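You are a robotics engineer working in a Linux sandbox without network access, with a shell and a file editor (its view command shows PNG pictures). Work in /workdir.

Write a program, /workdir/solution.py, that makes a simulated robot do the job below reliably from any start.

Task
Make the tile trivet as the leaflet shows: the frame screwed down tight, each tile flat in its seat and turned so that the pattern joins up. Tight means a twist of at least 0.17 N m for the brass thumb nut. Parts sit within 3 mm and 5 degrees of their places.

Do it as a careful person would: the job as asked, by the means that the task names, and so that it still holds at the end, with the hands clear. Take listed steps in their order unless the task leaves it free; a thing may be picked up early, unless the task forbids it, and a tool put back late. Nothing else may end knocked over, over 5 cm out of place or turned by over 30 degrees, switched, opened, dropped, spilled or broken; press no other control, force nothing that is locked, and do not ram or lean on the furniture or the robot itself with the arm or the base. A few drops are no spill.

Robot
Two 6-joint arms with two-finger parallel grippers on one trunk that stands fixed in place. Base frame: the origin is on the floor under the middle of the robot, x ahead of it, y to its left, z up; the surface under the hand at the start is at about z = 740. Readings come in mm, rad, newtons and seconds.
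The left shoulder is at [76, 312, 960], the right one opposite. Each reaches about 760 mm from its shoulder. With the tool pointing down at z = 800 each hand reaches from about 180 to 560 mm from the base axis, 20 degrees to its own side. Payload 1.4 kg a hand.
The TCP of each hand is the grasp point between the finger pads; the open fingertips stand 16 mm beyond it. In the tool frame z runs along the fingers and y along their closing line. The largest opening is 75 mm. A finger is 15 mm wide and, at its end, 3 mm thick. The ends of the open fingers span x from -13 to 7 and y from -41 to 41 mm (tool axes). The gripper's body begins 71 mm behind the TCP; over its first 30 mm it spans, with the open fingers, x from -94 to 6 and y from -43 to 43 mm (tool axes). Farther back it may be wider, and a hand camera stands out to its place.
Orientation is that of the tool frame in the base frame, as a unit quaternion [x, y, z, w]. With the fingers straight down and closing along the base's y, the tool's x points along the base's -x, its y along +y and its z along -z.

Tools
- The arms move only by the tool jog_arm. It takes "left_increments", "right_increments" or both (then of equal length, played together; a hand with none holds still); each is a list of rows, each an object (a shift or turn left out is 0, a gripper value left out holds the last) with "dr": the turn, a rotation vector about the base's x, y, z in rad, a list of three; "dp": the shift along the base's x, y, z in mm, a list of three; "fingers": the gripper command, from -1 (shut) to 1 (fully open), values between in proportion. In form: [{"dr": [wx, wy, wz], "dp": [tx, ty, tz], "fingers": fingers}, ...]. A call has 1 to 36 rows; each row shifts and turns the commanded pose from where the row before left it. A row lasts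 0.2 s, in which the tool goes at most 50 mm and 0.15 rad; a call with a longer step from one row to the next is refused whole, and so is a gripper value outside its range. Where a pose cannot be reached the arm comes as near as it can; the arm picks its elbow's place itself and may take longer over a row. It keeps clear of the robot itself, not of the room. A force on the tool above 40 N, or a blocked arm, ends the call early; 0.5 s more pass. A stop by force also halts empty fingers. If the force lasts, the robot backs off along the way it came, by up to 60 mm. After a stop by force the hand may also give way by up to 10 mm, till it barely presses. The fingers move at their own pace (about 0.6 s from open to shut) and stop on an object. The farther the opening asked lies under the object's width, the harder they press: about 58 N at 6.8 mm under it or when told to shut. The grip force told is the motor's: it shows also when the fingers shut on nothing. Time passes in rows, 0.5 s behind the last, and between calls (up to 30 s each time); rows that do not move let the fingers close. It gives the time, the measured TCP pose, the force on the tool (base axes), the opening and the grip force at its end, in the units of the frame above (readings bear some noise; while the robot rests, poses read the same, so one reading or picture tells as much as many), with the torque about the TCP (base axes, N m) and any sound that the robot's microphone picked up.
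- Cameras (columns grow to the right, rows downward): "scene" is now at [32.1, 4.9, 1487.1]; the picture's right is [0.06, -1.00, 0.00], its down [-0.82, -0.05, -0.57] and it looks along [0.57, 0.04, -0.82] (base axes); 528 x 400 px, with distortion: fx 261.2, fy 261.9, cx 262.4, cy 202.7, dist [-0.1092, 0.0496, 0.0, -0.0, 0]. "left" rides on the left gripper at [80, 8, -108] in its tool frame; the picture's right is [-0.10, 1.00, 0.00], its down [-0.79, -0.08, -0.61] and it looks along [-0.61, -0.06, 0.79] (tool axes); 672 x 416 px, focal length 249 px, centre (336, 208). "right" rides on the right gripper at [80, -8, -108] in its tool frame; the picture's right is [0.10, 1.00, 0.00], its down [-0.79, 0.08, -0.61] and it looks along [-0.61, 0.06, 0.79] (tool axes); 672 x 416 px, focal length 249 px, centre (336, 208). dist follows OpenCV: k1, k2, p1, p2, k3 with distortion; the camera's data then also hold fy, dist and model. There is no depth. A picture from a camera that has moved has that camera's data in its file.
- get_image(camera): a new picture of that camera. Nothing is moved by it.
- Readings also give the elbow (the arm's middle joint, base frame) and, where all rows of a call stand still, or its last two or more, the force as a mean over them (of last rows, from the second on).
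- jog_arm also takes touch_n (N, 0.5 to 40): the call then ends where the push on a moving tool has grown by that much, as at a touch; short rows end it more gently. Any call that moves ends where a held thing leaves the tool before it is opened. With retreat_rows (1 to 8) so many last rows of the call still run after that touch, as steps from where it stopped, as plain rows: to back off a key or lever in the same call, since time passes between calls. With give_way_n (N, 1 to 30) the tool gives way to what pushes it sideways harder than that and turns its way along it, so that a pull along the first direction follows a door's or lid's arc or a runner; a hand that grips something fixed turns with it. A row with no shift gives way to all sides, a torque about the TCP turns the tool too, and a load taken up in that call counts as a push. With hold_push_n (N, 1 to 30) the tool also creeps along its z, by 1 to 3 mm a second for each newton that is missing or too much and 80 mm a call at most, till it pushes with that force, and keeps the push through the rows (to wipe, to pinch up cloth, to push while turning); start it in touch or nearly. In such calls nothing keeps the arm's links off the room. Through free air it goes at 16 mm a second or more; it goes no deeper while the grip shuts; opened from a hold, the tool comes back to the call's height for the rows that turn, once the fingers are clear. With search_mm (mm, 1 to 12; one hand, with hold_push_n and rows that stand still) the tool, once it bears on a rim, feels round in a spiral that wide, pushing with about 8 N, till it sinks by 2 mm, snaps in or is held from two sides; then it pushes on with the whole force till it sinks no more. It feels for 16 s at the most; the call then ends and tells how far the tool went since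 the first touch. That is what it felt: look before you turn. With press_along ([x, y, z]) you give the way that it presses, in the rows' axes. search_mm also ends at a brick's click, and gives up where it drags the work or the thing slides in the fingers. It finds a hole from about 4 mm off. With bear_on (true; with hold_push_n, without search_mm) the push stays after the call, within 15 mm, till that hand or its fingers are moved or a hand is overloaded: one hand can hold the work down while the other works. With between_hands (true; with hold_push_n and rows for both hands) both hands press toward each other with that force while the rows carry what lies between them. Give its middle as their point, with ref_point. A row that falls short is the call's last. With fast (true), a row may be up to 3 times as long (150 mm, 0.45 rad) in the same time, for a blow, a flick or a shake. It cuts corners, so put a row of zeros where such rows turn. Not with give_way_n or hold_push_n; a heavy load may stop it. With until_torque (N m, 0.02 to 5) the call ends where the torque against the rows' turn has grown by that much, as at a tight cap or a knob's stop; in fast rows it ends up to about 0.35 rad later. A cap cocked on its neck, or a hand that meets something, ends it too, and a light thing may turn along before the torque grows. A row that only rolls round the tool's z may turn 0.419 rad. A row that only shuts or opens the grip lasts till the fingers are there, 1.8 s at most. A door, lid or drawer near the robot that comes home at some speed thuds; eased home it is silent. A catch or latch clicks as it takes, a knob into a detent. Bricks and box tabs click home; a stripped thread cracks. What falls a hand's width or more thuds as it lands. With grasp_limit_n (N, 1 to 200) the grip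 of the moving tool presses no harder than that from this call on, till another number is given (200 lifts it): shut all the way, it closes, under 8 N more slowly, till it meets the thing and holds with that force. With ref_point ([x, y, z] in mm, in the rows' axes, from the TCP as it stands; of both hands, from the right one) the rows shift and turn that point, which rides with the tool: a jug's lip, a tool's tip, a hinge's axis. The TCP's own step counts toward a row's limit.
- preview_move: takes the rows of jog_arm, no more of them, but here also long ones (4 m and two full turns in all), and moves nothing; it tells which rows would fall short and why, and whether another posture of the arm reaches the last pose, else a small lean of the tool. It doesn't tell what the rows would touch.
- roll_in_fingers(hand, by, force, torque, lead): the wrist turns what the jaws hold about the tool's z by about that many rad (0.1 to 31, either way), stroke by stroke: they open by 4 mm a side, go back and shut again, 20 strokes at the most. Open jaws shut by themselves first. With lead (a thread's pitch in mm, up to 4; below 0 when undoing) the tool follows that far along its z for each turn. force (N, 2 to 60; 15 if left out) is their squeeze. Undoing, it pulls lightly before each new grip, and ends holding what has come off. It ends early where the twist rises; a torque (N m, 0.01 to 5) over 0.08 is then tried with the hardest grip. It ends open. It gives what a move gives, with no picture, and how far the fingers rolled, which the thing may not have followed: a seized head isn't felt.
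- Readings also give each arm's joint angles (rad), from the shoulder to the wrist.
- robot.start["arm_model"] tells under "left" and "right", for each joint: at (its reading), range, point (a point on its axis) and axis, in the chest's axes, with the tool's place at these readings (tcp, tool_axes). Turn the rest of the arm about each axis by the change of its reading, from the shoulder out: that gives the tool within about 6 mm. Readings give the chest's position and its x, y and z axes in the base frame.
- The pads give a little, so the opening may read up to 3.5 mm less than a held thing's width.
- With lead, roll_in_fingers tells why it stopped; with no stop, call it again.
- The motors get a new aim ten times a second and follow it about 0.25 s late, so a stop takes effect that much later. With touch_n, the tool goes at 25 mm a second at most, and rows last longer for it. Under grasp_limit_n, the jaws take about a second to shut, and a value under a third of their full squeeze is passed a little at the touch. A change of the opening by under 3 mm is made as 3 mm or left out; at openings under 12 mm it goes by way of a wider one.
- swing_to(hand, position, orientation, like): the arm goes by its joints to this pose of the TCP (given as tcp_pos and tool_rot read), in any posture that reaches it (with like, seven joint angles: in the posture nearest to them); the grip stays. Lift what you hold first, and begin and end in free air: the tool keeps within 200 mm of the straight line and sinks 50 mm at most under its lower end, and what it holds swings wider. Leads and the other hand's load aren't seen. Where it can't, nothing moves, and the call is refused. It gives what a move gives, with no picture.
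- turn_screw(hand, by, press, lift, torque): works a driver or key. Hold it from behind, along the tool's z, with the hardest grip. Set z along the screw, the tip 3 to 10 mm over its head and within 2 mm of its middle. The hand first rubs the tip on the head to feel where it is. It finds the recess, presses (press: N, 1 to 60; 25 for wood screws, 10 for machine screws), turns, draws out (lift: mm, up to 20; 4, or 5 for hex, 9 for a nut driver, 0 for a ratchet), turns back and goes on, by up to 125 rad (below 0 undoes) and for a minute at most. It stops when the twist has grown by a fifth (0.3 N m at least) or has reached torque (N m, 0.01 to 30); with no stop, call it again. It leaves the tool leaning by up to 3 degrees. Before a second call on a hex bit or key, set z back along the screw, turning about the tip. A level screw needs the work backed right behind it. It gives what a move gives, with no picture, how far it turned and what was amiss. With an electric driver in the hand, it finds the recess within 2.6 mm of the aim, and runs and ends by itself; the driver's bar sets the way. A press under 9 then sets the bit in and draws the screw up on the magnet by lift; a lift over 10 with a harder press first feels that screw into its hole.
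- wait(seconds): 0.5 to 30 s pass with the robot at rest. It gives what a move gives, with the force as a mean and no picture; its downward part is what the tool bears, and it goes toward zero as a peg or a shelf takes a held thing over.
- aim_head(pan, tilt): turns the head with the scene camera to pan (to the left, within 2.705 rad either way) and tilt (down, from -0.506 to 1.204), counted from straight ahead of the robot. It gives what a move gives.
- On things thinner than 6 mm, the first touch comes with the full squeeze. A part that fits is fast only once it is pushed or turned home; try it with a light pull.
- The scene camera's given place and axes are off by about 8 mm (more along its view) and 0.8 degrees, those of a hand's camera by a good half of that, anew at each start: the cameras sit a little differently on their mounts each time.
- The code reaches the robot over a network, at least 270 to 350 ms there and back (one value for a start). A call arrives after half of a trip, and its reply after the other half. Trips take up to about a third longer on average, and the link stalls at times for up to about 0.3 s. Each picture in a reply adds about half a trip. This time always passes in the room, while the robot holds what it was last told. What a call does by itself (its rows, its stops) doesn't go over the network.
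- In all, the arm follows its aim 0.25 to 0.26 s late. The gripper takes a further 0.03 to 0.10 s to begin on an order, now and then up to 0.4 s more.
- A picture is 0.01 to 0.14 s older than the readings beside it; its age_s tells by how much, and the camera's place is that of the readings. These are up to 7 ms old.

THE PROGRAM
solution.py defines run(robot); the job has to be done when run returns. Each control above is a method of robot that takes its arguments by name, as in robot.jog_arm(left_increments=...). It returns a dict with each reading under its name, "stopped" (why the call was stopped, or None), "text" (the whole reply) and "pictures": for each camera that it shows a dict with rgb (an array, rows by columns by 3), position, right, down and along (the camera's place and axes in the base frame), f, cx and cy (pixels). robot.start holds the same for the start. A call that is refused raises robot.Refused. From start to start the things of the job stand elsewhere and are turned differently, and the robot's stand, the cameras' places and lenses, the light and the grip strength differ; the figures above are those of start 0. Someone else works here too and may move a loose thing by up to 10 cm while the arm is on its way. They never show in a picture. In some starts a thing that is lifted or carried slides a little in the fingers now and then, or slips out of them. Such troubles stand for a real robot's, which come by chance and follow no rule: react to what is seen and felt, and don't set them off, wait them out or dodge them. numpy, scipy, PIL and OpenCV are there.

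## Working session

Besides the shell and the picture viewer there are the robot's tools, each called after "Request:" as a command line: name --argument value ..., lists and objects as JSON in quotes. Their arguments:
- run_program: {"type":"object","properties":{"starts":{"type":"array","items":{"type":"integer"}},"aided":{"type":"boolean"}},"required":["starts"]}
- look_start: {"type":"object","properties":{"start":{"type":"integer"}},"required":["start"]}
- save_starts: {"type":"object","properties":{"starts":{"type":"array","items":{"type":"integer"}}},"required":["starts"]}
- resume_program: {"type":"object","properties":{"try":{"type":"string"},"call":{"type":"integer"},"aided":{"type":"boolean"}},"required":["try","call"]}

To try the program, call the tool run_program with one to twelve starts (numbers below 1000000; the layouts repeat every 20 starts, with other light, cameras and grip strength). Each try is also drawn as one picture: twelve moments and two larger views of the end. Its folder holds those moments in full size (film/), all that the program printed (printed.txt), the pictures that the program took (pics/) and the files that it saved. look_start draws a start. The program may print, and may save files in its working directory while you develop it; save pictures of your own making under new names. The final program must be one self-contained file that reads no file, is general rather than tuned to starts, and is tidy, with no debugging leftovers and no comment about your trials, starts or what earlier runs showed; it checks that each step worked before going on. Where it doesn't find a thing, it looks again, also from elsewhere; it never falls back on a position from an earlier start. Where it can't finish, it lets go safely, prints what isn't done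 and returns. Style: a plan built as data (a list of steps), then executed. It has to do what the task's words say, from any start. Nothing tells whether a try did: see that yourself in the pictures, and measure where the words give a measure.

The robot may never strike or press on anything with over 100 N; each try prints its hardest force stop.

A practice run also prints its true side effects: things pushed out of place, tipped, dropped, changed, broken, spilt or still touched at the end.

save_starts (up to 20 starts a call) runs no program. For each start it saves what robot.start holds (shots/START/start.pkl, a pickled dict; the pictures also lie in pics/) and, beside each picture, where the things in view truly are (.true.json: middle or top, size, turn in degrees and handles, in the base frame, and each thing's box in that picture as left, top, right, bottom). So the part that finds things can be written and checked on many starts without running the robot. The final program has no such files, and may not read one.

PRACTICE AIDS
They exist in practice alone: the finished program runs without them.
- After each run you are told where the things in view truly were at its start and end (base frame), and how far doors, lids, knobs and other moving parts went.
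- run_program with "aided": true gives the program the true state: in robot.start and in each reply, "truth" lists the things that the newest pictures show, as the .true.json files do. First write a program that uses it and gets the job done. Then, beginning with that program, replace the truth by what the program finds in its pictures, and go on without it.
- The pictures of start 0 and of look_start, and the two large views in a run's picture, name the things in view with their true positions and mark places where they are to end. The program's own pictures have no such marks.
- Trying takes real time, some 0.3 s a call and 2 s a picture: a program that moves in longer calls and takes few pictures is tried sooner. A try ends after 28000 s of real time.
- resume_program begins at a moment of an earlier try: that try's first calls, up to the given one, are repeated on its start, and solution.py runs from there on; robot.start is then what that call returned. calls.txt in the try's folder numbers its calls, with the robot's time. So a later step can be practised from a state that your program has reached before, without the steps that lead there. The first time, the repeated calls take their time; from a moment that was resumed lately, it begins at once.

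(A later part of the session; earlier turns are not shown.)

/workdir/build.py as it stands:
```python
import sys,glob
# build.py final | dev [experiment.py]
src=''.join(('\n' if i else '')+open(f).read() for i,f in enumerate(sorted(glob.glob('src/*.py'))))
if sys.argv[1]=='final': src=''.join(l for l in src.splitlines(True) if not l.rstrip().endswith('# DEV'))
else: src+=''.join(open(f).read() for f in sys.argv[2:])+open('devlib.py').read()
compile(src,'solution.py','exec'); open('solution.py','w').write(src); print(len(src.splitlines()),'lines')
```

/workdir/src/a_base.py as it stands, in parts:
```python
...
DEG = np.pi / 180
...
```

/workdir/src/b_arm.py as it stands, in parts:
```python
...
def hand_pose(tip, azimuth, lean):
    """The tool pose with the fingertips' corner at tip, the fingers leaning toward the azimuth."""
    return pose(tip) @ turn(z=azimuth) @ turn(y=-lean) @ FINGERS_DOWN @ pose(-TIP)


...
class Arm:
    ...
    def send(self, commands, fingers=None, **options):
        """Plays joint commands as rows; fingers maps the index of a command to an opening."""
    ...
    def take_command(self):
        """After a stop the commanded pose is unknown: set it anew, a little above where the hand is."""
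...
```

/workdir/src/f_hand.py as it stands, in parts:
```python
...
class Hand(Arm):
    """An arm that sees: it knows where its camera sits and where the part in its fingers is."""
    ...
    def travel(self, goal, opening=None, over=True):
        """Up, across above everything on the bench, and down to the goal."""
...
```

```bash
cd /workdir; cat > id.py <<'EOF'
import pickle,numpy as np,sys
np.set_printoptions(precision=1,suppress=True,linewidth=200)
for r in ['010_start13','010_start0']:
    c0,out=pickle.load(open(f'runs/{r}/id.pkl','rb'))
    print(r,c0.round(3).tolist())
    for j in (1,2,3,4,0):
        L=[(t[2],(q[j]-c0[j])*1e3) for t,cs,q,raw,f in out if t[0]=='stair' and t[1]==j]
        print('j',j,' '.join(f'{a}:{b:.1f}' for a,b in L))
EOF
python3 id.py
```

```text
010_start13 [0.493, 0.811, 1.233, 0.669, -0.081, 0.175]
j 1 -60:-32.5 -57:-32.1 -54:-32.1 -51:-32.3 -48:-32.6 -45:-31.5 -42:-32.1 -39:-32.6 -36:-31.5 -33:-32.1 -30:-32.1 -27:-31.3 -24:-32.2 -21:-31.0 -18:-31.2 -15:-30.5 -12:-29.7 -9:-29.1 -6:-30.3 -3:-24.0 0:-23.4 3:-23.5 6:-20.1 9:-20.2 12:-15.5 15:-13.3 18:-13.4 21:-13.3 24:-0.5 27:-0.8 30:-0.6 33:-0.7 36:7.1 39:8.1 42:9.2 45:24.6 48:24.5 51:26.8 54:27.3 57:28.6 60:28.5 60:28.6 57:28.7 54:28.8 51:29.8 48:30.1 45:30.0 42:30.1 39:30.1 36:30.0 33:28.4 30:29.5 27:30.1 24:30.4 21:29.3 18:29.1 15:29.2 12:28.2 9:28.5 6:28.1 3:28.5 0:27.3 -3:28.0 -6:27.6 -9:26.3 -12:26.4 -15:26.5 -18:26.2 -21:15.4 -24:15.4 -27:15.2 -30:15.0 -33:4.1 -36:3.8 -39:1.5 -42:0.8 -45:0.2 -48:-10.2 -51:-14.0 -54:-14.2 -57:-17.7 -60:-18.5
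j 2 -42:-31.1 -39:-31.0 -36:-31.0 -33:-31.3 -30:-31.0 -27:-31.3 -24:-31.0 -21:-29.1 -18:-27.8 -15:-29.3 -12:-26.5 -9:-20.5 -6:-14.0 -3:-12.1 0:-10.5 3:-6.8 6:-6.5 9:-0.7 12:-1.8 15:-0.1 18:10.9 21:11.6 24:11.9 27:12.1 30:16.0 33:25.0 36:24.5 39:24.5 42:25.8 42:26.3 39:27.3 36:25.9 33:26.1 30:26.2 27:25.7 24:26.0 21:24.3 18:25.7 15:25.0 12:24.0 9:24.7 6:24.5 3:22.8 0:19.4 -3:19.4 -6:19.1 -9:15.5 -12:12.1 -15:10.3 -18:4.9 -21:4.5 -24:-6.3 -27:-14.5 -30:-17.8 -33:-19.1 -36:-22.3 -39:-22.7 -42:-22.6
j 3 -42:-20.6 -39:-20.2 -36:-20.3 -33:-20.7 -30:-20.6 -27:-21.4 -24:-20.5 -21:-20.5 -18:-20.0 -15:-21.0 -12:-19.6 -9:-19.7 -6:-20.7 -3:-18.9 0:-19.5 3:-19.3 6:-19.3 9:-5.3 12:-6.0 15:-2.0 18:-3.5 21:-1.9 24:-3.4 27:8.0 30:13.3 33:14.2 36:17.9 39:18.0 42:19.7 42:19.7 39:21.0 36:23.4 33:24.3 30:22.9 27:24.4 24:24.4 21:22.3 18:22.3 15:22.1 12:22.1 9:21.9 6:22.6 3:21.9 0:21.8 -3:22.5 -6:18.8 -9:15.8 -12:17.6 -15:11.3 -18:10.6 -21:8.5 -24:8.4 -27:8.5 -30:-8.5 -33:-8.7 -36:-8.8 -39:-15.5 -42:-15.5
j 4 -36:-16.6 -33:-16.6 -30:-16.5 -27:-18.3 -24:-16.7 -21:-16.3 -18:-16.6 -15:-16.6 -12:-14.1 -9:-14.3 -6:-14.3 -3:-14.3 0:-11.6 3:-11.6 6:-11.0 9:-11.3 12:-2.8 15:-1.4 18:-1.4 21:7.9 24:9.6 27:9.6 30:9.6 33:19.2 36:20.4 36:20.4 33:20.4 30:20.4 27:18.1 24:18.1 21:18.4 18:16.7 15:16.7 12:16.7 9:16.6 6:16.7 3:17.0 0:15.0 -3:15.0 -6:7.7 -9:6.6 -12:5.9 -15:6.2 -18:-1.6 -21:-2.7 -24:-8.4 -27:-10.9 -30:-10.9 -33:-18.8 -36:-20.8
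j 0 -18:-10.8 -16:-10.5 -14:-9.9 -12:-9.6 -10:-9.0 -8:-8.7 -6:-7.2 -4:-5.9 -2:-5.9 0:-5.7 2:-5.4 4:-2.9 6:-0.2 8:0.0 10:2.2 12:4.5 14:5.9 16:7.7 18:9.3 18:10.4 16:10.4 14:10.2 12:9.6 10:9.1 8:7.9 6:6.4 4:4.9 2:4.5 0:4.1 -2:3.9 -4:0.8 -6:0.7 -8:-1.9 -10:-4.1 -12:-5.3 -14:-7.4 -16:-9.3 -18:-11.0
010_start0 [0.493, 0.811, 1.233, 0.669, -0.081, 0.175]
j 1 -60:-28.0 -57:-28.5 -54:-28.9 -51:-29.0 -48:-29.0 -45:-29.0 -42:-28.8 -39:-29.0 -36:-28.7 -33:-28.8 -30:-28.2 -27:-28.3 -24:-27.7 -21:-27.5 -18:-27.7 -15:-27.6 -12:-27.2 -9:-27.1 -6:-26.8 -3:-26.6 0:-26.3 3:-26.0 6:-19.4 9:-19.1 12:-18.6 15:-9.7 18:-9.2 21:-8.6 24:-5.4 27:-3.3 30:-1.2 33:6.1 36:6.4 39:14.8 42:16.1 45:16.3 48:20.1 51:21.0 54:21.4 57:23.2 60:24.4 60:24.7 57:25.2 54:27.3 51:27.5 48:27.7 45:27.6 42:27.6 39:27.4 36:27.7 33:27.0 30:27.3 27:27.0 24:27.0 21:26.8 18:26.5 15:26.6 12:26.2 9:25.8 6:25.1 3:24.7 0:24.3 -3:24.3 -6:24.4 -9:24.2 -12:24.0 -15:23.7 -18:23.1 -21:16.0 -24:15.4 -27:14.9 -30:7.9 -33:7.1 -36:6.7 -39:1.1 -42:-0.8 -45:-6.3 -48:-10.2 -51:-10.7 -54:-11.1 -57:-22.2 -60:-22.5
j 2 -42:-19.1 -39:-19.5 -36:-19.6 -33:-20.6 -30:-19.6 -27:-20.7 -24:-19.8 -21:-21.0 -18:-20.9 -15:-20.7 -12:-19.1 -9:-18.6 -6:-12.3 -3:-3.8 0:-3.4 3:-3.3 6:6.8 9:7.0 12:6.9 15:17.9 18:18.2 21:18.4 24:18.0 27:19.5 30:28.0 33:28.1 36:29.2 39:35.8 42:35.7 42:36.8 39:37.1 36:36.5 33:36.4 30:36.7 27:36.5 24:35.7 21:35.6 18:35.4 15:33.4 12:33.2 9:29.6 6:26.1 3:26.0 0:16.9 -3:13.2 -6:12.0 -9:11.9 -12:8.5 -15:4.7 -18:4.2 -21:3.3 -24:-3.8 -27:-3.8 -30:-10.4 -33:-17.3 -36:-19.4 -39:-26.0 -42:-26.4
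j 3 -42:-10.7 -39:-14.8 -36:-21.6 -33:-21.2 -30:-21.0 -27:-21.1 -24:-20.5 -21:-20.7 -18:-20.0 -15:-20.4 -12:-20.5 -9:-20.4 -6:-20.7 -3:-20.6 0:-20.7 3:-16.0 6:-14.1 9:-14.2 12:-12.0 15:-11.9 18:-9.4 21:-7.1 24:-3.5 27:-0.4 30:5.7 33:9.0 36:12.0 39:14.2 42:15.2 42:15.4 39:15.4 36:16.1 33:26.2 30:25.5 27:25.3 24:25.0 21:25.0 18:24.6 15:24.4 12:24.3 9:24.7 6:24.5 3:24.0 0:24.0 -3:17.4 -6:16.0 -9:16.0 -12:15.4 -15:12.4 -18:11.7 -21:11.6 -24:11.5 -27:-0.3 -30:-0.5 -33:-3.1 -36:-3.2 -39:-15.7 -42:-19.7
j 4 -36:-17.0 -33:-18.8 -30:-18.7 -27:-17.9 -24:-16.7 -21:-16.7 -18:-16.7 -15:-16.5 -12:-16.5 -9:-14.8 -6:-14.8 -3:-14.1 0:-13.4 3:-13.4 6:-10.9 9:-11.2 12:-10.3 15:-9.3 18:-5.4 21:-4.9 24:2.9 27:4.2 30:5.3 33:14.5 36:14.5 36:14.5 33:14.5 30:14.5 27:14.5 24:14.3 21:14.6 18:13.9 15:12.6 12:12.6 9:12.0 6:12.0 3:10.4 0:10.4 -3:10.4 -6:9.8 -9:10.1 -12:6.9 -15:5.9 -18:4.1 -21:3.3 -24:-2.9 -27:-3.8 -30:-3.5 -33:-6.3 -36:-11.1
j 0 -18:-10.9 -16:-11.0 -14:-10.8 -12:-10.3 -10:-8.9 -8:-8.5 -6:-7.1 -4:-6.0 -2:-4.6 0:-4.2 2:-3.6 4:-3.5 6:-3.1 8:-2.6 10:-0.3 12:1.5 14:4.4 16:6.2 18:7.9 18:8.7 16:8.9 14:8.7 12:8.4 10:7.4 8:5.9 6:4.6 4:3.6 2:3.2 0:2.5 -2:2.5 -4:1.5 -6:1.3 -8:1.2 -10:0.1 -12:-0.8 -14:-4.8 -16:-6.4 -18:-8.2
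```

```bash
cd /workdir; cat > id.py <<'EOF'
import pickle,numpy as np,sys
np.set_printoptions(precision=1,suppress=True,linewidth=200)
for r in ['010_start13','010_start0']:
    c0,out=pickle.load(open(f'runs/{r}/id.pkl','rb'))
    print(r)
    for j in (1,2,3):
      prev=None
      rows=[]
      for k,(t,cs,q,raw,f) in enumerate(out):
        if t[0]=='jump' and t[1]==j:
            p=(out[k-1][2][j]-c0[j])*1e3; x=(q[j]-c0[j])*1e3
            others=(q-out[k-1][2])*1e3; others[j]=0
            rows.append((t[3],t[2],p,x,t[2]-x,np.abs(others).max()))
      for m in range(3):
        for s in (1,-1):
          print('j',j,'mode',m,s,' | '.join(f'd{x-p:+.0f} lag{l:+.1f} o{o:.0f}' for mm,a,p,x,l,o in rows if mm==m and a*s>0))
EOF
python3 id.py
```

```text
010_start13
j 1 mode 0 1 d+25 lag+27.5 o2 | d+46 lag+26.0 o3 | d+14 lag+37.7 o7 | d+23 lag+27.3 o2 | d+33 lag+27.7 o2 | d+40 lag+25.9 o2
j 1 mode 0 -1 d-37 lag-27.5 o4 | d-31 lag-44.2 o2 | d-11 lag-43.2 o2 | d-20 lag-40.7 o1 | d-38 lag-28.3 o3 | d-34 lag-35.9 o2
j 1 mode 1 1 d+25 lag+27.3 o3 | d+26 lag+29.7 o1 | d+16 lag+29.7 o0 | d+12 lag+29.9 o3 | d+41 lag+32.6 o2 | d+19 lag+29.4 o2
j 1 mode 1 -1 d-13 lag-34.8 o2 | d-31 lag-43.1 o2 | d-26 lag-36.7 o4 | d-2 lag-45.0 o2 | d-44 lag-37.2 o2 | d-21 lag-40.9 o2
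j 1 mode 2 1 d+29 lag+26.5 o1 | d+44 lag+21.9 o1 | d+34 lag+24.1 o3 | d+9 lag+36.0 o0 | d+48 lag+22.3 o1 | d+34 lag+24.2 o2
j 1 mode 2 -1 d-50 lag-32.3 o3 | d-29 lag-39.2 o2 | d-38 lag-40.1 o1 | d-26 lag-38.1 o1 | d-44 lag-34.6 o2 | d-35 lag-31.5 o2
j 2 mode 0 1 d+23 lag+1.6 o1 | d+28 lag+15.2 o2 | d+17 lag+18.0 o1 | d+6 lag+15.4 o1 | d+7 lag+18.7 o1 | d+2 lag+32.3 o2
j 2 mode 0 -1 d-45 lag-19.0 o1 | d-14 lag-27.4 o3 | d-7 lag-30.8 o2 | d+1 lag-33.6 o1 | d-14 lag-17.4 o2 | d-9 lag-19.7 o1
j 2 mode 1 1 d+35 lag+20.6 o2 | d+14 lag+11.1 o3 | d+20 lag+19.5 o2 | d+11 lag+5.9 o1 | d+14 lag+12.1 o2 | d+29 lag+15.3 o2
j 2 mode 1 -1 d-19 lag-24.1 o2 | d-26 lag-26.1 o1 | d-22 lag-17.0 o1 | d-34 lag-22.7 o1 | d-16 lag-23.4 o2 | d-11 lag-21.4 o1
j 2 mode 2 1 d+19 lag+13.9 o2 | d+26 lag+7.8 o2 | d+20 lag+23.2 o2 | d+23 lag+13.0 o1 | d+21 lag+11.6 o1 | d+20 lag+11.2 o1
j 2 mode 2 -1 d-29 lag-13.2 o1 | d-30 lag-17.5 o1 | d-9 lag-24.9 o1 | d-9 lag-21.8 o1 | d-24 lag-21.6 o1 | d-31 lag-27.0 o2
j 3 mode 0 1 d+9 lag+27.3 o4 | d+37 lag+22.8 o1 | d+20 lag+31.6 o2 | d+36 lag+20.0 o2 | d+19 lag+22.3 o2 | d+10 lag+34.0 o3
j 3 mode 0 -1 d-27 lag-21.3 o2 | d-24 lag-29.9 o3 | d-7 lag-32.7 o3 | d-40 lag-25.9 o2 | d-13 lag-34.7 o2 | d-29 lag-19.5 o2
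j 3 mode 1 1 d+34 lag+21.7 o3 | d+10 lag+32.4 o2 | d+11 lag+33.0 o2 | d+13 lag+28.5 o1 | d+19 lag+31.6 o1 | d+21 lag+31.2 o2
j 3 mode 1 -1 d-18 lag-26.6 o1 | d-12 lag-28.8 o3 | d-18 lag-30.1 o1 | d-4 lag-32.7 o1 | d-22 lag-28.6 o2 | d-4 lag-29.2 o2
j 3 mode 2 1 d+26 lag+15.8 o1 | d+11 lag+28.9 o3 | d+20 lag+19.1 o2 | d+28 lag+24.0 o2 | d+28 lag+17.3 o1 | d+18 lag+20.0 o2
j 3 mode 2 -1 d-38 lag-26.7 o1 | d-25 lag-20.0 o2 | d-21 lag-24.8 o2 | d-34 lag-29.1 o2 | d-20 lag-24.5 o2 | d-28 lag-27.2 o2
010_start0
j 1 mode 0 1 d+27 lag+26.3 o1 | d+46 lag+19.2 o1 | d+12 lag+36.4 o1 | d+24 lag+26.1 o1 | d+31 lag+31.7 o2 | d+22 lag+41.0 o2
j 1 mode 0 -1 d-25 lag-40.8 o1 | d-45 lag-36.5 o1 | d-14 lag-41.7 o1 | d-20 lag-42.4 o2 | d-23 lag-39.4 o1 | d-18 lag-36.2 o3
j 1 mode 1 1 d+8 lag+31.2 o1 | d+28 lag+35.4 o1 | d+11 lag+36.4 o1 | d+6 lag+34.2 o1 | d+25 lag+37.6 o1 | d+19 lag+29.2 o2
j 1 mode 1 -1 d-1 lag-43.2 o1 | d-25 lag-43.3 o1 | d-14 lag-42.0 o1 | d-1 lag-42.0 o1 | d-31 lag-44.8 o1 | d-19 lag-42.8 o1
j 1 mode 2 1 d+8 lag+39.5 o1 | d+41 lag+24.2 o2 | d+14 lag+39.1 o1 | d+16 lag+31.6 o1 | d+33 lag+29.1 o1 | d+26 lag+30.2 o1
j 1 mode 2 -1 d-30 lag-39.0 o1 | d-24 lag-42.4 o0 | d-22 lag-40.5 o0 | d-32 lag-36.8 o2 | d-34 lag-37.4 o5 | d-21 lag-39.5 o2
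j 2 mode 0 1 d+17 lag+4.6 o2 | d+31 lag+15.8 o2 | d+9 lag+13.7 o2 | d+17 lag+7.6 o2 | d+14 lag+15.1 o1 | d+23 lag+14.8 o2
j 2 mode 0 -1 d-41 lag-19.8 o2 | d-14 lag-27.0 o1 | d-23 lag-19.2 o1 | d-24 lag-16.5 o1 | d-7 lag-27.6 o1 | d-25 lag-20.7 o2
j 2 mode 1 1 d+37 lag+17.5 o1 | d+20 lag+5.6 o1 | d+40 lag+10.7 o2 | d+24 lag+9.1 o1 | d+13 lag+3.1 o1 | d+33 lag+11.0 o1
j 2 mode 1 -1 d-29 lag-17.6 o1 | d-37 lag-20.8 o1 | d-28 lag-19.5 o2 | d-37 lag-17.0 o2 | d-37 lag-11.3 o1 | d-4 lag-32.8 o1
j 2 mode 2 1 d+30 lag+8.6 o1 | d+23 lag+16.9 o2 | d+36 lag+4.6 o1 | d+28 lag+13.7 o2 | d+33 lag+11.5 o2 | d+21 lag-1.2 o1
j 2 mode 2 -1 d-38 lag-9.5 o1 | d-9 lag-29.2 o1 | d-31 lag-21.2 o2 | d-12 lag-17.7 o2 | d-28 lag-18.0 o2 | d-46 lag-24.4 o2
j 3 mode 0 1 d+5 lag+32.0 o3 | d+40 lag+23.9 o2 | d+21 lag+22.9 o1 | d+20 lag+29.2 o2 | d+11 lag+25.2 o1 | d+9 lag+28.0 o1
j 3 mode 0 -1 d-14 lag-30.0 o1 | d-19 lag-33.0 o1 | d-12 lag-36.2 o2 | d-20 lag-36.8 o1 | d-9 lag-35.8 o1 | d-21 lag-33.5 o1
j 3 mode 1 1 d+19 lag+28.1 o2 | d+16 lag+23.5 o4 | d+12 lag+28.2 o0 | d+2 lag+28.5 o3 | d+23 lag+26.0 o1 | d+10 lag+28.3 o1
j 3 mode 1 -1 d-2 lag-35.9 o1 | d-20 lag-29.8 o2 | d-24 lag-28.6 o2 | d-14 lag-23.4 o2 | d-30 lag-26.5 o2 | d-3 lag-32.9 o2
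j 3 mode 2 1 d+16 lag+17.2 o1 | d+12 lag+26.4 o0 | d+21 lag+19.7 o1 | d+37 lag+24.2 o1 | d+21 lag+26.7 o2 | d+2 lag+33.0 o1
j 3 mode 2 -1 d-40 lag-22.8 o1 | d-20 lag-28.4 o1 | d-14 lag-31.5 o1 | d-28 lag-34.4 o0 | d-4 lag-31.6 o1 | d-13 lag-29.4 o1
```

```bash
cd /workdir; cat > e3.py <<'EOF'

def experiment(robot):
    h=Hand(robot,'right'); h.take_command(); out=[]; rng=np.random.default_rng(0)
    def go(cs,tag):
        before=h.q.copy(); h.send(cs); out.append((tag,np.array(cs),before,h.q.copy(),h.reply['time_s']))
    T=hand_pose((520,-60,830),.3,25*DEG); h.travel(T); c0=h.command.copy()
    W=np.array([8,34,20,28,20,16])*1e-3
    for k in range(60):
        s=np.where(h.q>c0,-1,1)
        if k%3==2: s=rng.choice([-1,1],6)
        use=np.array([1,k%2,0,1-k%2,1,1]) if k<44 else np.array([0,0,1,0,0,0])
        u=s*use*W*rng.uniform(.9,2.2,6)
        go([h.q+u,h.q],('pulse',u))
    for k in range(48):
        goal=c0+rng.uniform(-8e-3,8e-3,6); mode=k%4
        n=[8,16,8,16][mode]; hold=[1,1,2,2][mode]
        amps=np.linspace(1.8 if hold==1 else 1.4,.9 if hold==1 else .7,n)
        use=np.array([1,0,0,1,1,1]) if k<32 else np.ones(6)
        goal=np.where(use,goal,h.q)
        cs=[goal+use*W*a*(-1)**i for i,a in enumerate(amps) for _ in range(hold)]+[goal]
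        go(cs,('dither',mode,use))
    pickle.dump((c0,out),open('id.pkl','wb'))
EOF
python3 build.py dev e3.py; cat devlib.py; cat src/f_hand.py
```

```text
1623 lines

import pickle, time, traceback
np.set_printoptions(precision=1,suppress=True,linewidth=200)
class Rec:
    """dev only: records calls"""
    me=None
    def __init__(s,r): s.r=r; s.start=r.start; s.Refused=r.Refused; s.calls=[]; s.t=0; s.n=0; s.truth=r.start.get('truth'); s.lines=[]; s.traces=[]; s.moves=[]; Rec.me=s
    def __getattr__(s,name):
        def f(**k):
            try: o=getattr(s.r,name)(**k)
            except s.Refused as e: s.calls.append((name,k,str(e))); log('REFUSED',name,str(e)[:200]); raise
            s.n+=1; s.t=o.get('time_s',s.t)
            if o.get('pictures') and 'truth' in o: s.truth=o['truth']
            if o.get('stopped'): log('STOPPED',o['stopped'])
            c=dict(o)
            if o.get('pictures'): c['pictures']={n:{a:b for a,b in p.items() if a!='rgb'} for n,p in o['pictures'].items()}
            s.calls.append((name,k,c))
            return o
        return f
    def save(s):
        open('log.txt','w').write('\n'.join(s.lines)+'\n')
        st=dict(s.start); st['pictures']={n:{a:b for a,b in p.items() if a!='rgb'} for n,p in st['pictures'].items()}
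        pickle.dump(dict(start=st,calls=s.calls,traces=s.traces,moves=s.moves),open('rec.pkl','wb'))
def log(*a):
    r=Rec.me
    if r: r.lines.append(f'{r.n:4d} {r.t:5.0f} '+' '.join(str(x) for x in a))
def show(d):
    d=np.array(d,float); d[3:]/=DEG
    return '['+' '.join(f'{x:.1f}' for x in d[:3])+(' | '+' '.join(f'{x:.1f}' for x in d[3:]) if len(d)>3 else '')+']'
def trace(hand,view,what,f):
    r=Rec.me
    if r: r.traces.append(dict(n=r.n,hand=hand.name,what=what,T=f.T,cov=f.cov,agree=f.agree,px=None if f.points is None else view.project(apply(f.T,f.points)).astype(np.float16),hits=f.hits,q=hand.q,camera=view.camera,mount=hand.mount,opening=hand.opening))
    if f.agree<.7: log('  weak',what,round(f.agree,2),f.count)
def describe(m):
    if m.hand is None: return 'NONE'
    t=m.grip.tool; side=np.arcsin(t[2,1])/DEG; lean=np.arctan2(-t[2,0],-t[2,2])/DEG
    return f"{m.hand.name} lean{lean:.0f} side{side:.0f} az{yaw_of(m.start@t@FINGERS_DOWN)/DEG:.0f} tip{apply(t,TIP)}"+(' rough' if m.grip.rough else '')+(' final' if m.final else f' to {m.end[:2,3]}')+f" cost{m.cost:.1f}"
_send=Arm.send
def _logged(self,c,*a,**k):
    q0=self.q.copy(); e=self.extra_lag.copy(); _send(self,c,*a,**k)
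    if Rec.me: Rec.me.moves.append((Rec.me.n,self.name,q0,np.array(c),self.q.copy(),e))
Arm.send=_logged
_run=run
def run(robot):
    r=Rec(robot); t0=time.process_time()
    try: (globals().get('experiment') or _run)(r)
    except Exception: log(traceback.format_exc()); print(traceback.format_exc()[-700:])
    finally: log('cpu',round(time.process_time()-t0)); r.save(); print('calls',r.n,'time',r.t,'cpu',round(time.process_time()-t0))

# ---------------------------------------------------------------- a hand with its camera

SAFE_Z = 805.0  # clear of everything on the bench
CAMERA_AT, CAMERA_RADIUS = np.array([83.0, 0.0, -112.0]), 18.0
BODY_ROW = 270  # from this row on a hand's picture shows the gripper's body
COARSE, FINE = ((2, 6), (1, 5), (1, 3)), ((1, 4), (1, 3))


def hand_points(opening):
    """Points on the fingers' lower edges and the gripper's body, and last the camera's middle."""
    z = np.array([16, 13, 10, 6, 2, -4, -12.9])
    share = (16 - z) / 28.9
    near = np.c_[6 + 0 * z, 1.92 + 5.44 * share, z]
    far = np.c_[-5 - 26.5 * share, 1.92 + 1.1 * share, z]
    outer = np.r_[near, far, [[0.5, 1.92, 16], [6, 16, -35], [6, 26, -57], [-69, 10, -57]]]
    one = np.r_[outer, outer[:15] * [1, 0, 1]] + [0, opening / 2, 0]
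    return np.r_[one, one * [1, -1, 1], [CAMERA_AT]]


def corners_of(kind):
    return np.array(list(itertools.product((-0.5, 0.5), repeat=3))) * kind.size


def prior_in(frame, mm, degrees):
    """The information on a pose that is known so well along and about the axes of a frame."""
    weight = tolerance(frame, mm, degrees)
    return weight.T @ weight


class Hand(Arm):
    """An arm that sees: it knows where its camera sits and where the part in its fingers is."""

    def __init__(self, robot, name):
        super().__init__(robot, name)
        self.mount = inv(forward(name, self.q)) @ make_view(robot.start["pictures"][name]).camera
        self.sightings = []  # (joints, fit of the base)
        self.board = None  # the base's pose as last seen from about here
        self.held, self.hold = None, None  # the part, and its pose in the tool's frame

    def picture(self):
        view = make_view(self.robot.get_image(camera=self.name)["pictures"][self.name])
        view.camera = self.tool @ self.mount
        view.clear[BODY_ROW:] = False
        return view

    def look(self):
        """A picture with the fingers masked out."""
        view = self.picture()
        fingers = np.zeros(view.clear.shape, np.uint8)
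        for points in finger_points(self.opening):
            outline = cv2.convexHull(np.float32(view.project(apply(inv(self.mount), points))))
            cv2.fillConvexPoly(fingers, np.int32(np.rint(outline)), 1)
        view.clear &= cv2.dilate(fingers, np.ones((3, 3))) == 0
        return view

    def find_mount(self):
        """Finds the camera's true place from where it sees the open fingers."""
        view, faces = self.picture(), finger_faces(self.opening)
        nominal = inv(self.mount)
        found = fit(view, search(view, nominal, faces, 24, 2), faces, loose_prior(5, 0.5), COARSE, expected=nominal)
        if found.agree < 0.6:
            raise Trouble(f"the {self.name} camera does not show the fingers clearly")
        self.mount = inv(found.T)

    def calibrate(self, board):
        """Fits the arm's own errors to the sightings of the base."""
        spread = np.r_[np.full(6, 0.03), 0.02, 0.02, 20, 20, 4, np.full(3, 0.004)]
        slack = np.diag(np.r_[np.full(3, 1.0), np.full(3, 0.003)] ** 2)
        weights = [np.linalg.cholesky(np.linalg.inv(found.cov + slack)).T for _, found in self.sightings]

        def mount_for(c):
            return pose(TIP) @ turn(*c[11:]) @ pose(-TIP) @ self.mount

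        def errors(x):
            c = x * spread
            return np.concatenate([x] + [weight @ gap(inv(self.true_pose(q, c[:11]) @ mount_for(c)) @ board, found.T)
                                         for weight, (q, found) in zip(weights, self.sightings)])

        best = least_squares(errors, np.zeros(14), loss="soft_l1", f_scale=2).x * spread
        self.calibration = best[:11]
        return mount_for(best)

    def lowest(self, T):
        """The height of the lowest point of the hand and its load at a tool pose."""
        heights = apply(T, hand_points(self.opening))[:, 2]
        heights[-1] -= CAMERA_RADIUS
        if self.held:
            heights = np.r_[heights, apply(T @ self.hold, corners_of(self.held.kind))[:, 2]]
        return heights.min()

    def raised(self, T):
        return shift(z=max(0.0, SAFE_Z - self.lowest(T))) @ T

    def reach(self, goal, opening=None, step=12.0):
        self.follow(self.line(self.tool, goal, step), opening)

    def travel(self, goal, opening=None, over=True):
        """Up, across above everything on the bench, and down to the goal."""
        start = self.tool
        if not over:
            return self.reach(goal, opening)
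        self.board = None
        above_start, above_goal = self.raised(start), self.raised(goal)
        first, last = self.joints_for(above_start), self.joints_for(above_goal)
        count = int(max(np.abs(last - first) / [0.07, 0.07, 0.07, 0.12, 0.12, 0.12])) + 2
        shares = (1 - np.cos(np.linspace(0, np.pi, count + 1)[1:])) / 4 + np.linspace(0, 0.5, count + 1)[1:]
        across = [self.joints_for(self.raised(self.true_pose(first + (last - first) * share))) for share in shares]
        up = self.line(start, above_start, 20) if above_start[2, 3] > start[2, 3] else []
        down = self.line(above_goal, goal, 15) if above_goal[2, 3] > goal[2, 3] else []
        self.follow(up + across + down, opening, len(up))

    def park(self):
        goal = hand_pose((250, 470 * SIDE[self.name], 940), 0, 0)
        if norm(gap(goal, self.tool)[:3]) > 25:
            self.travel(goal, None if self.held else FULL_OPENING)
```

Request:
run_program --starts '[0,13]'

```text
start 0: the program ran to its end; ended at 353 s after 118 calls; force stops 0; side effects: none; picture: runs/011_start0/film.png
truly, at the start (base frame, mm): light frame rail middle [533.0, -143.0, 760.0], turned 0.0 degrees; light frame rail middle [533.0, -255.0, 760.0], turned 0.0 degrees; dark frame rail middle [533.0, -199.0, 760.0], turned 0.0 degrees; dark frame rail middle [533.0, -311.0, 760.0], turned 0.0 degrees; middle tile middle [466.0, 195.0, 754.0], turned 91.0 degrees; edge tile middle [364.0, 341.0, 746.0], turned -4.0 degrees; edge tile middle [505.0, 303.0, 754.0], turned -94.0 degrees; edge tile middle [530.0, 208.0, 754.0], turned -178.0 degrees; edge tile middle [631.0, 179.0, 754.0], turned -75.0 degrees; corner tile middle [528.0, 480.0, 752.0], turned -139.0 degrees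; corner tile middle [490.0, 392.0, 754.0], turned -80.0 degrees; corner tile middle [691.0, 287.0, 754.0], turned 180.0 degrees; corner tile middle [574.0, 368.0, 754.0], turned -9.0 degrees; brass thumb nut middle [441.0, -407.0, 756.0], turned -55.0 degrees; brass thumb nut middle [512.0, -416.0, 756.0], turned 60.0 degrees; brass thumb nut middle [590.0, -398.0, 756.0], turned 38.0 degrees
truly, at the end (base frame, mm): light frame rail middle [533.0, -143.0, 760.0], turned 0.0 degrees; light frame rail middle [533.0, -255.0, 760.0], turned 0.0 degrees; dark frame rail middle [533.0, -199.0, 760.0], turned 0.0 degrees; dark frame rail middle [533.0, -311.0, 760.0], turned 0.0 degrees; middle tile middle [466.0, 195.0, 754.0], turned 91.0 degrees; edge tile middle [364.0, 341.0, 746.0], turned -4.0 degrees; edge tile middle [505.0, 303.0, 754.0], turned -94.0 degrees; edge tile middle [530.0, 208.0, 754.0], turned -178.0 degrees; edge tile middle [631.0, 179.0, 754.0], turned -75.0 degrees; corner tile middle [528.0, 480.0, 752.0], turned -139.0 degrees; corner tile middle [490.0, 392.0, 754.0], turned -80.0 degrees; corner tile middle [691.0, 287.0, 754.0], turned 180.0 degrees; corner tile middle [574.0, 368.0, 754.0], turned -9.0 degrees; trivet base middle [533.0, 25.0, 763.0], turned -90.0 degrees; grey work board middle [573.0, 25.0, 747.0], turned -90.0 degrees; tile trivet leaflet middle [843.0, 25.0, 873.0], turned -90.0 degrees
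calls 118 time 352.8 cpu 1

start 13: the program ran to its end; ended at 357 s after 118 calls; force stops 0; side effects: none; picture: runs/011_start13/film.png
truly, at the start (base frame, mm): light frame rail middle [533.0, -93.0, 760.0], turned 0.0 degrees; light frame rail middle [533.0, -205.0, 760.0], turned 0.0 degrees; dark frame rail middle [533.0, -149.0, 760.0], turned 0.0 degrees; dark frame rail middle [533.0, -261.0, 760.0], turned 0.0 degrees; middle tile middle [448.0, 258.0, 754.0], turned -86.0 degrees; edge tile middle [423.0, 489.0, 754.0], turned -73.0 degrees; edge tile middle [257.0, 377.0, 746.0], turned -72.0 degrees; edge tile middle [530.0, 303.0, 754.0], turned -151.0 degrees; edge tile middle [650.0, 223.0, 754.0], turned -67.0 degrees; corner tile middle [454.0, 380.0, 754.0], turned -87.0 degrees; corner tile middle [530.0, 430.0, 754.0], turned -87.0 degrees; corner tile middle [694.0, 353.0, 754.0], turned 71.0 degrees; corner tile middle [631.0, 501.0, 754.0], turned 142.0 degrees; brass thumb nut middle [399.0, -197.0, 748.0], turned -73.0 degrees; brass thumb nut middle [373.0, -391.0, 748.0], turned 173.0 degrees; brass thumb nut middle [662.0, -317.0, 756.0], turned 134.0 degrees
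truly, at the end (base frame, mm): light frame rail middle [533.0, -93.0, 760.0], turned 0.0 degrees; light frame rail middle [533.0, -205.0, 760.0], turned 0.0 degrees; dark frame rail middle [533.0, -149.0, 760.0], turned 0.0 degrees; dark frame rail middle [533.0, -261.0, 760.0], turned 0.0 degrees; middle tile middle [448.0, 258.0, 754.0], turned -86.0 degrees; edge tile middle [423.0, 489.0, 754.0], turned -73.0 degrees; edge tile middle [257.0, 377.0, 746.0], turned -72.0 degrees; edge tile middle [530.0, 303.0, 754.0], turned -151.0 degrees; edge tile middle [650.0, 223.0, 754.0], turned -67.0 degrees; corner tile middle [454.0, 380.0, 754.0], turned -87.0 degrees; corner tile middle [530.0, 430.0, 754.0], turned -87.0 degrees; corner tile middle [694.0, 353.0, 754.0], turned 71.0 degrees; corner tile middle [631.0, 501.0, 754.0], turned 142.0 degrees; brass thumb nut middle [399.0, -197.0, 748.0], turned -73.0 degrees; brass thumb nut middle [662.0, -317.0, 756.0], turned 134.0 degrees; brass thumb nut middle [675.0, -238.0, 756.0], turned 120.0 degrees
calls 118 time 356.5 cpu 1
```

```bash
cd /workdir; cat > id.py <<'EOF'
import pickle,numpy as np,sys
np.set_printoptions(precision=1,suppress=True,linewidth=200)
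W=np.array([8,34,20,28,20,16])
for r in ['011_start13','011_start0']:
    c0,out=pickle.load(open(f'runs/{r}/id.pkl','rb'))
    print(r)
    for j in range(6):
      for s in (1,-1):
        L=sorted((abs(t[1][j])*1e3,s*(q[j]-b[j])*1e3) for t,cs,b,q,tt in out if t[0]=='pulse' and t[1][j]*s>0)
        print('j',j,s,' '.join(f'{u:.0f}:{d:.0f}' for u,d in L))
    for m in range(4):
        E=np.array([(q-cs[-1])*1e3 for t,cs,b,q,tt in out if t[0]=='dither' and t[1]==m])
        print('dither',m,'mean',E[:8].mean(0),'sd',E[:8].std(0),' all joints',E[8:].mean(0),E[8:].std(0))
EOF
python3 id.py
```

```text
011_start13
j 0 1 7:-0 8:1 8:-0 8:-1 9:-0 12:-1 12:-2 12:-1 12:-0 13:-3 13:-0 13:-0 13:-0 13:1 13:-1 14:1 14:1 14:1 14:0 15:1 15:-1 15:1 16:-1 16:0 16:1 16:1 16:2 16:-0 16:0 17:1 17:0 17:1 17:1 18:0
j 0 -1 8:1 9:1 11:2 12:-0 13:1 13:0 14:2 14:-0 16:5 17:4
j 1 1 35:-1 39:2 56:-0 63:11 65:9 70:14
j 1 -1 44:0 49:0 50:0 50:1 51:0 51:0 53:1 55:0 57:1 60:-1 67:2 67:9 67:6 71:11 73:13 74:3
j 2 1 23:1 35:6 36:8 38:18
j 2 -1 18:2 19:-1 20:2 24:-0 24:-2 25:-0 28:-1 28:-0 31:-1 34:0 40:-0 42:0
j 3 1 26:0 32:1 41:1 41:-0 50:6 54:16 58:6 58:7 59:14 59:10 61:20
j 3 -1 36:3 36:2 40:-0 40:8 40:3 50:7 52:5 52:8 53:4 60:14 61:7
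j 4 1 21:-0 23:0 25:0 26:1 27:1 29:1 29:4 30:3 31:4 36:5 37:6 39:6 42:3 42:6 42:6 43:5 43:9
j 4 -1 20:-0 20:0 21:0 24:0 25:1 26:2 28:3 28:-0 28:1 30:2 31:1 32:-1 33:3 33:2 33:3 33:2 33:1 39:3 39:4 39:1 40:5 41:7 41:3 42:6 42:3 42:4 44:3
j 5 1 15:1 15:1 16:1 16:-0 17:0 17:-1 17:-0 18:-0 19:1 19:1 20:-0 21:1 21:2 22:-1 23:1 23:0 25:2 27:2 27:2 29:5 30:2 30:3 31:2 31:3 32:1 32:6 33:6 34:4 34:3 35:4 35:4
j 5 -1 14:-0 16:0 16:1 19:1 21:3 26:3 26:2 27:4 30:9 32:7 32:5 32:6 35:11
dither 0 mean [-0.1  0.1 -0.2  4.4 -2.7  1.5] sd [2.2 0.8 1.5 3.9 3.7 3.5]  all joints [ 2.   8.9 -4.6  2.  -5.2  0.8] [4.1 5.8 9.7 3.1 2.  4.3]
dither 1 mean [-0.5 -0.2  0.7 -0.3 -1.   2.1] sd [1.8 0.7 1.7 3.7 1.8 1.6]  all joints [ 1.2 11.6 -1.3  5.2 -3.2  0.1] [0.4 2.6 3.7 4.2 1.  0.9]
dither 2 mean [-0.4 -0.2  0.7 -0.2 -2.   0.1] sd [2.  0.6 1.4 5.3 1.  1.8]  all joints [ 4.1  8.  -2.6  0.2 -4.5  1.5] [1.4 2.3 2.6 4.5 2.6 1.4]
dither 3 mean [-0.6  0.5 -0.3  1.3 -2.  -0.1] sd [1.6 1.  2.9 4.3 1.2 2.5]  all joints [ 1.8  5.3  4.1 -1.  -3.8 -0.8] [0.7 2.9 4.6 4.3 1.1 2.6]
011_start0
j 0 1 12:-1 13:-0 13:2 14:-0 14:0 14:2 15:0
j 0 -1 7:1 8:-1 8:0 8:-1 8:-1 9:1 9:1 11:0 12:1 12:1 12:0 12:0 13:-0 13:0 13:-1 13:-0 13:0 13:0 14:-4 14:0 14:-1 15:-0 15:-1 16:-1 16:1 16:0 16:1 16:-0 16:0 16:2 16:-0 17:0 17:-2 17:-0 17:-0 17:1 18:0
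j 1 1 35:0 60:2 65:9 70:19
j 1 -1 39:1 44:0 49:0 50:1 50:0 51:0 51:-0 53:0 55:0 56:0 57:1 63:4 67:-0 67:7 67:-0 71:3 73:10 74:6
j 2 1 23:6 35:6 36:24 38:11
j 2 -1 18:0 19:1 20:0 24:-0 24:1 25:0 28:-0 28:1 31:1 34:2 40:7 42:2
j 3 1 26:0 32:2 36:0 41:4 41:-0 50:6 54:6 58:11 59:3 59:9 60:13 61:7
j 3 -1 36:-0 40:1 40:3 40:-1 50:9 52:7 52:4 53:13 58:6 61:9
j 4 1 21:1 23:1 24:1 25:-0 26:0 27:1 28:2 29:2 29:0 30:0 31:-1 31:2 33:2 33:-0 36:2 37:2 39:2 39:5 39:1 41:4 42:3 42:4 43:6 43:4
j 4 -1 20:-0 20:-0 21:-1 25:-0 26:-0 28:1 28:1 30:1 32:0 33:2 33:2 33:-0 39:5 40:1 41:4 42:4 42:5 42:6 42:6 44:6
j 5 1 14:0 15:-0 15:-0 16:1 16:1 17:-0 17:0 18:-0 19:-0 20:0 21:1 21:3 22:3 23:2 23:3 26:4 27:2 27:3 29:3 30:2 30:3 31:1 32:4 35:7 35:6 35:7
j 5 -1 16:0 16:1 17:0 19:-0 19:0 21:2 25:2 26:3 27:3 30:6 31:4 32:6 32:5 32:5 32:2 33:7 34:6 34:4
dither 0 mean [ 0.8  0.1  0.   7.1 -4.2  1.9] sd [2.2 0.3 0.4 3.  3.8 2.6]  all joints [ 0.5  9.  -5.9  4.  -4.5 -0.1] [2.  1.5 5.5 3.  1.2 0.6]
dither 1 mean [ 0.3 -0.  -0.6  4.1 -2.6  1.4] sd [2.4 0.4 3.3 4.6 3.9 2. ]  all joints [ 1.3  5.7  0.4  2.1 -3.8  1.1] [2.7 4.6 7.2 1.4 0.9 2.4]
dither 2 mean [ 1.1  0.2 -0.2  2.5 -3.8  0.1] sd [0.9 0.4 0.4 2.6 0.8 2.2]  all joints [ 1.5 10.2 -1.1  4.5 -4.1  0.9] [0.9 1.1 2.2 2.7 0.1 0.9]
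dither 3 mean [-0.  -0.3 -0.1  1.5 -2.5 -1.5] sd [1.1 0.4 2.  1.6 0.7 1. ]  all joints [ 2.5  8.4 -2.   2.1 -4.  -0.2] [0.3 4.8 1.  1.3 0.9 1.2]
```

```bash
cd /workdir; cat src/g_route.py src/h_plan.py
```

```text
# ---------------------------------------------------------------- choosing hands, grips and routes


@dataclass(eq=False)
class Part:
    """A part and its pose as last seen; seat is where it has been fitted."""
    kind: Kind
    T: np.ndarray
    seat: object = None
    failures: int = 0


@dataclass(eq=False)
class Seat:
    """Where a part belongs, in the base's frame, and the height at which it begins to enter."""
    name: str
    kind: Kind
    T: np.ndarray
    entry: float


@dataclass(eq=False)
class Grip:
    """The tool's pose in a part's frame; a rough grip is not square and only good for fetching."""
    tool: np.ndarray
    width: float
    cost: float
    rough: bool = False

    @property
    def opening(self):
        return min(self.width + 14, FULL_OPENING)


@functools.cache
def grips_for(kind):
    """The ways to hold a part, leaving out those that its symmetry repeats."""
    made = []

    def add(azimuth, lean, back, height, cost=0.0, rough=False):
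        tip = (-back - 6 * max(0, 1 - lean / 45), 0, height - kind.size[2] / 2)
        tool = turn(z=azimuth * DEG) @ hand_pose(tip, 0, lean * DEG)
        made.append(Grip(tool, 68.0 if rough else kind.size[1], cost + ((lean - 12) / 25) ** 2, rough))

    if kind in RAILS:
        for lean, back in itertools.product((10, 22, 34, 44), (27, 42, 60)):
            add(0, lean, back, 2.6, (back / 50) ** 2)
    elif kind is NUT:
        for lean, back in ((0, 0), (12, 0), (24, 0), (33, 0), (40, 0), (46, 0), (48, 4)):
            add(0, lean, back, 5.5, back / 2)
    else:
        for azimuth in range(0, round(kind.period / DEG), 90):
            for lean, back, height in itertools.product((0, 12, 24, 33, 40, 46), (0, 10), (3.5, 7.5)):
                add(azimuth, lean, back, height, back / 8 + (height > 5) * 0.7)
            for skew, lean, back in itertools.product((0, 15, 30, 45, 60, 75), (40, 49), (8, 19)):
                add(azimuth + skew, lean, back, 4, 3 + back / 8, rough=True)
    return made


class Obstacles:
    """Boxes, given as (pose, half sizes), that a hand has to stay clear of."""

    def __init__(self, boxes):
        self.inverse = np.array([inv(T) for T, _ in boxes])
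        self.half = np.array([half for _, half in boxes], float)

    def distances(self, points):
        local = np.einsum("nij,pj->npi", self.inverse[:, :3, :3], points) + self.inverse[:, None, :3, 3]
        beyond = np.abs(local) - self.half[:, None]
        return (np.linalg.norm(np.maximum(beyond, 0), axis=2) + np.minimum(beyond.max(2), 0)).min(0)

    def clearance(self, tool, opening):
        distances = self.distances(apply(tool, hand_points(opening)))
        return min(distances[:-1].min(), distances[-1] - CAMERA_RADIUS)


def fixture_boxes(board):
    def block(xs, ys, top):
        return board @ shift(np.mean(xs), np.mean(ys), top - BOARD_Z - 50), (np.ptp(xs) / 2, np.ptp(ys) / 2, 50)

    whole, half, jig = (-1000, 1000), (-BOARD_HALF, BOARD_HALF), (-BOARD_HALF - 10, BOARD_HALF + 10)
    boxes = [block(whole, whole, TABLE_Z), block(MAT_X, MAT_Y, MAT_Z), block(half, half, BOARD_Z),
             block(jig, (-74, 74), MAT_Z + 6), block((-14, 14), jig, MAT_Z + 6)]
    for a, b in SIGNS:
        boxes.append(block((a * STUD - 4, a * STUD + 4), (b * STUD - 4, b * STUD + 4), BOARD_Z + STUD_HEIGHT))
    return boxes + [block(xs, BATTENS_Y, BATTEN_TOP) for xs in BATTENS_X]


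def part_box(part):
    margin = 0 if part.seat else 2.5
    return part.T, np.array(part.kind.size) / 2 + [margin, margin, margin / 2]


def reach_cost(hand, tool):
    """Nothing in a comfortable posture, more near the joints' ends, infinite beyond them."""
    margin = hand.margin(tool)
    return np.inf if margin < 0.01 else 4 * max(0.0, 1 - margin / 0.35) ** 2


def twins(kind, T):
    return [T @ turn(z=angle) for angle in np.arange(0, 2 * np.pi - 1e-6, kind.period)]


def tipped(kind):
    """How a part may be tipped as it enters, with the cost: a rail can go on its studs a little aslant."""
    angles = [0] + [s * a for a in range(4, 15) for s in (1, -1)] if kind is LIGHT_RAIL else [0]
    return [(shift(z=-5.5) @ turn(x=angle * DEG) @ shift(z=5.5), (angle / 5) ** 2) for angle in angles]


def drop_height(obstacles, tool, grip):
    """How far above its seat a part has to be let go for the opening fingers to stay clear."""
    return next((lift for lift in np.arange(0, 8, 0.5)
                 if obstacles.clearance(shift(z=lift) @ tool, grip.width + 5) > 0.7), np.inf)


def stroke_ends(hand, nut, tool):
    """How far the hand can swing about a nut's axis from a pose: back, and in the screwing sense."""
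    ends = []
    for sense in (1, -1):
        angle = 0
        while angle < 110 and hand.margin(nut @ turn(z=sense * (angle + 10) * DEG) @ inv(nut) @ tool) > 0.06:
            angle += 10
        ends.append(angle * DEG)
    return ends


@dataclass
class Options:
    """For each hand and grip the cost of holding a part at a place, and the part's pose that is meant."""
    cost: np.ndarray
    poses: dict


def options(hands, kind, T, obstacles, seated=False):
    grips = grips_for(kind)
    found = Options(np.full((len(hands), len(grips)), np.inf), {})
    ways = itertools.product(enumerate(hands), enumerate(grips), twins(kind, T), tipped(kind)[:None if seated else 1])
    for (h, hand), (g, grip), place, (tip, cost) in ways:
        tool = place @ tip @ grip.tool
        if seated and grip.rough or np.cos(yaw_of(tool @ FINGERS_DOWN) - bearing(hand.name, tool[:, 3])) < -0.5:
            continue
        cost += reach_cost(hand, tool)
        if cost >= found.cost[h, g]:
            continue
        if not seated:
            clearance = obstacles.clearance(tool, grip.opening)
            cost += np.inf if clearance < 0.8 else max(0.0, 2.5 - clearance)
        elif kind is NUT:
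            stroke = stroke_ends(hand, place, tool)[1]
            cost += np.inf if stroke < 35 * DEG else max(0.0, 2 - stroke)
        else:
            cost += drop_height(obstacles, tool, grip) * 0.6
        cost += 0.1 * (1 - np.cos(yaw_of(tool @ FINGERS_DOWN) - bearing(hand.name, tool[:, 3])))
        if cost < found.cost[h, g]:
            found.cost[h, g], found.poses[h, g] = cost, place
    return found


@dataclass
class Move:
    """One carry: take the part at start, and bring it to end, which may be its seat."""
    cost: float
    hand: Hand = None
    grip: Grip = None
    start: np.ndarray = None
    end: np.ndarray = None
    final: bool = False


def best_move(hands, kind, here, there):
    grips = grips_for(kind)
    total = here.cost + there.cost + [grip.cost for grip in grips] + 3
    h, g = np.unravel_index(total.argmin(), total.shape)
    if not np.isfinite(total[h, g]):
        return Move(np.inf)
    return Move(total[h, g], hands[h], grips[g], here.poses[h, g], there.poses[h, g])


def first_move(hands, kind, here, seat, stops):
    """The first carry of the cheapest way to a seat, with up to two changes of grip on the table."""
    direct = best_move(hands, kind, here, seat)
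    direct.final = True
    if direct.cost < 9:
        return direct
    stops = stops()
    last = [best_move(hands, kind, stop, seat).cost for stop in stops]
    moves = [direct]
    for stop, rest in zip(stops, last):
        move = best_move(hands, kind, here, stop)
        move.cost += min([rest] + [best_move(hands, kind, stop, other).cost + cost for other, cost in zip(stops, last)])
        moves.append(move)
    return min(moves, key=lambda move: move.cost)

# ---------------------------------------------------------------- the seats

def rail_seat(name, kind, x, y):
    return Seat(name, kind, shift(x * STUD, y * STUD, 5.5) @ turn(z=abs(x) * np.pi / 2), STUD_HEIGHT - 5.5 * abs(y))


def nut_seat(name, x, y):
    return Seat(name, NUT, shift(x * STUD, y * STUD, 19), STUD_HEIGHT - 11)


def tile_seat(name, x, y):
    kind = TILES[abs(x) + abs(y)]
    outward = np.arctan2(y, x) - (np.pi / 4 if kind is CORNER_TILE else 0)
    return Seat(name, kind, shift(x * PITCH, y * PITCH, 6) @ turn(z=outward), RIB_HEIGHT if kind is MIDDLE_TILE else 12)


SEATS = [
    rail_seat("far rail", LIGHT_RAIL, 1, 0), rail_seat("near rail", LIGHT_RAIL, -1, 0),
    rail_seat("left rail", DARK_RAIL, 0, 1), rail_seat("right rail", DARK_RAIL, 0, -1),
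    nut_seat("far left nut", 1, 1), nut_seat("far right nut", 1, -1),
    nut_seat("near left nut", -1, 1), nut_seat("near right nut", -1, -1),
    tile_seat("middle tile", 0, 0),
    tile_seat("far tile", 1, 0), tile_seat("left tile", 0, 1), tile_seat("right tile", 0, -1), tile_seat("near tile", -1, 0),
    tile_seat("far left tile", 1, 1), tile_seat("far right tile", 1, -1),
    tile_seat("near left tile", -1, 1), tile_seat("near right tile", -1, -1),
]
```

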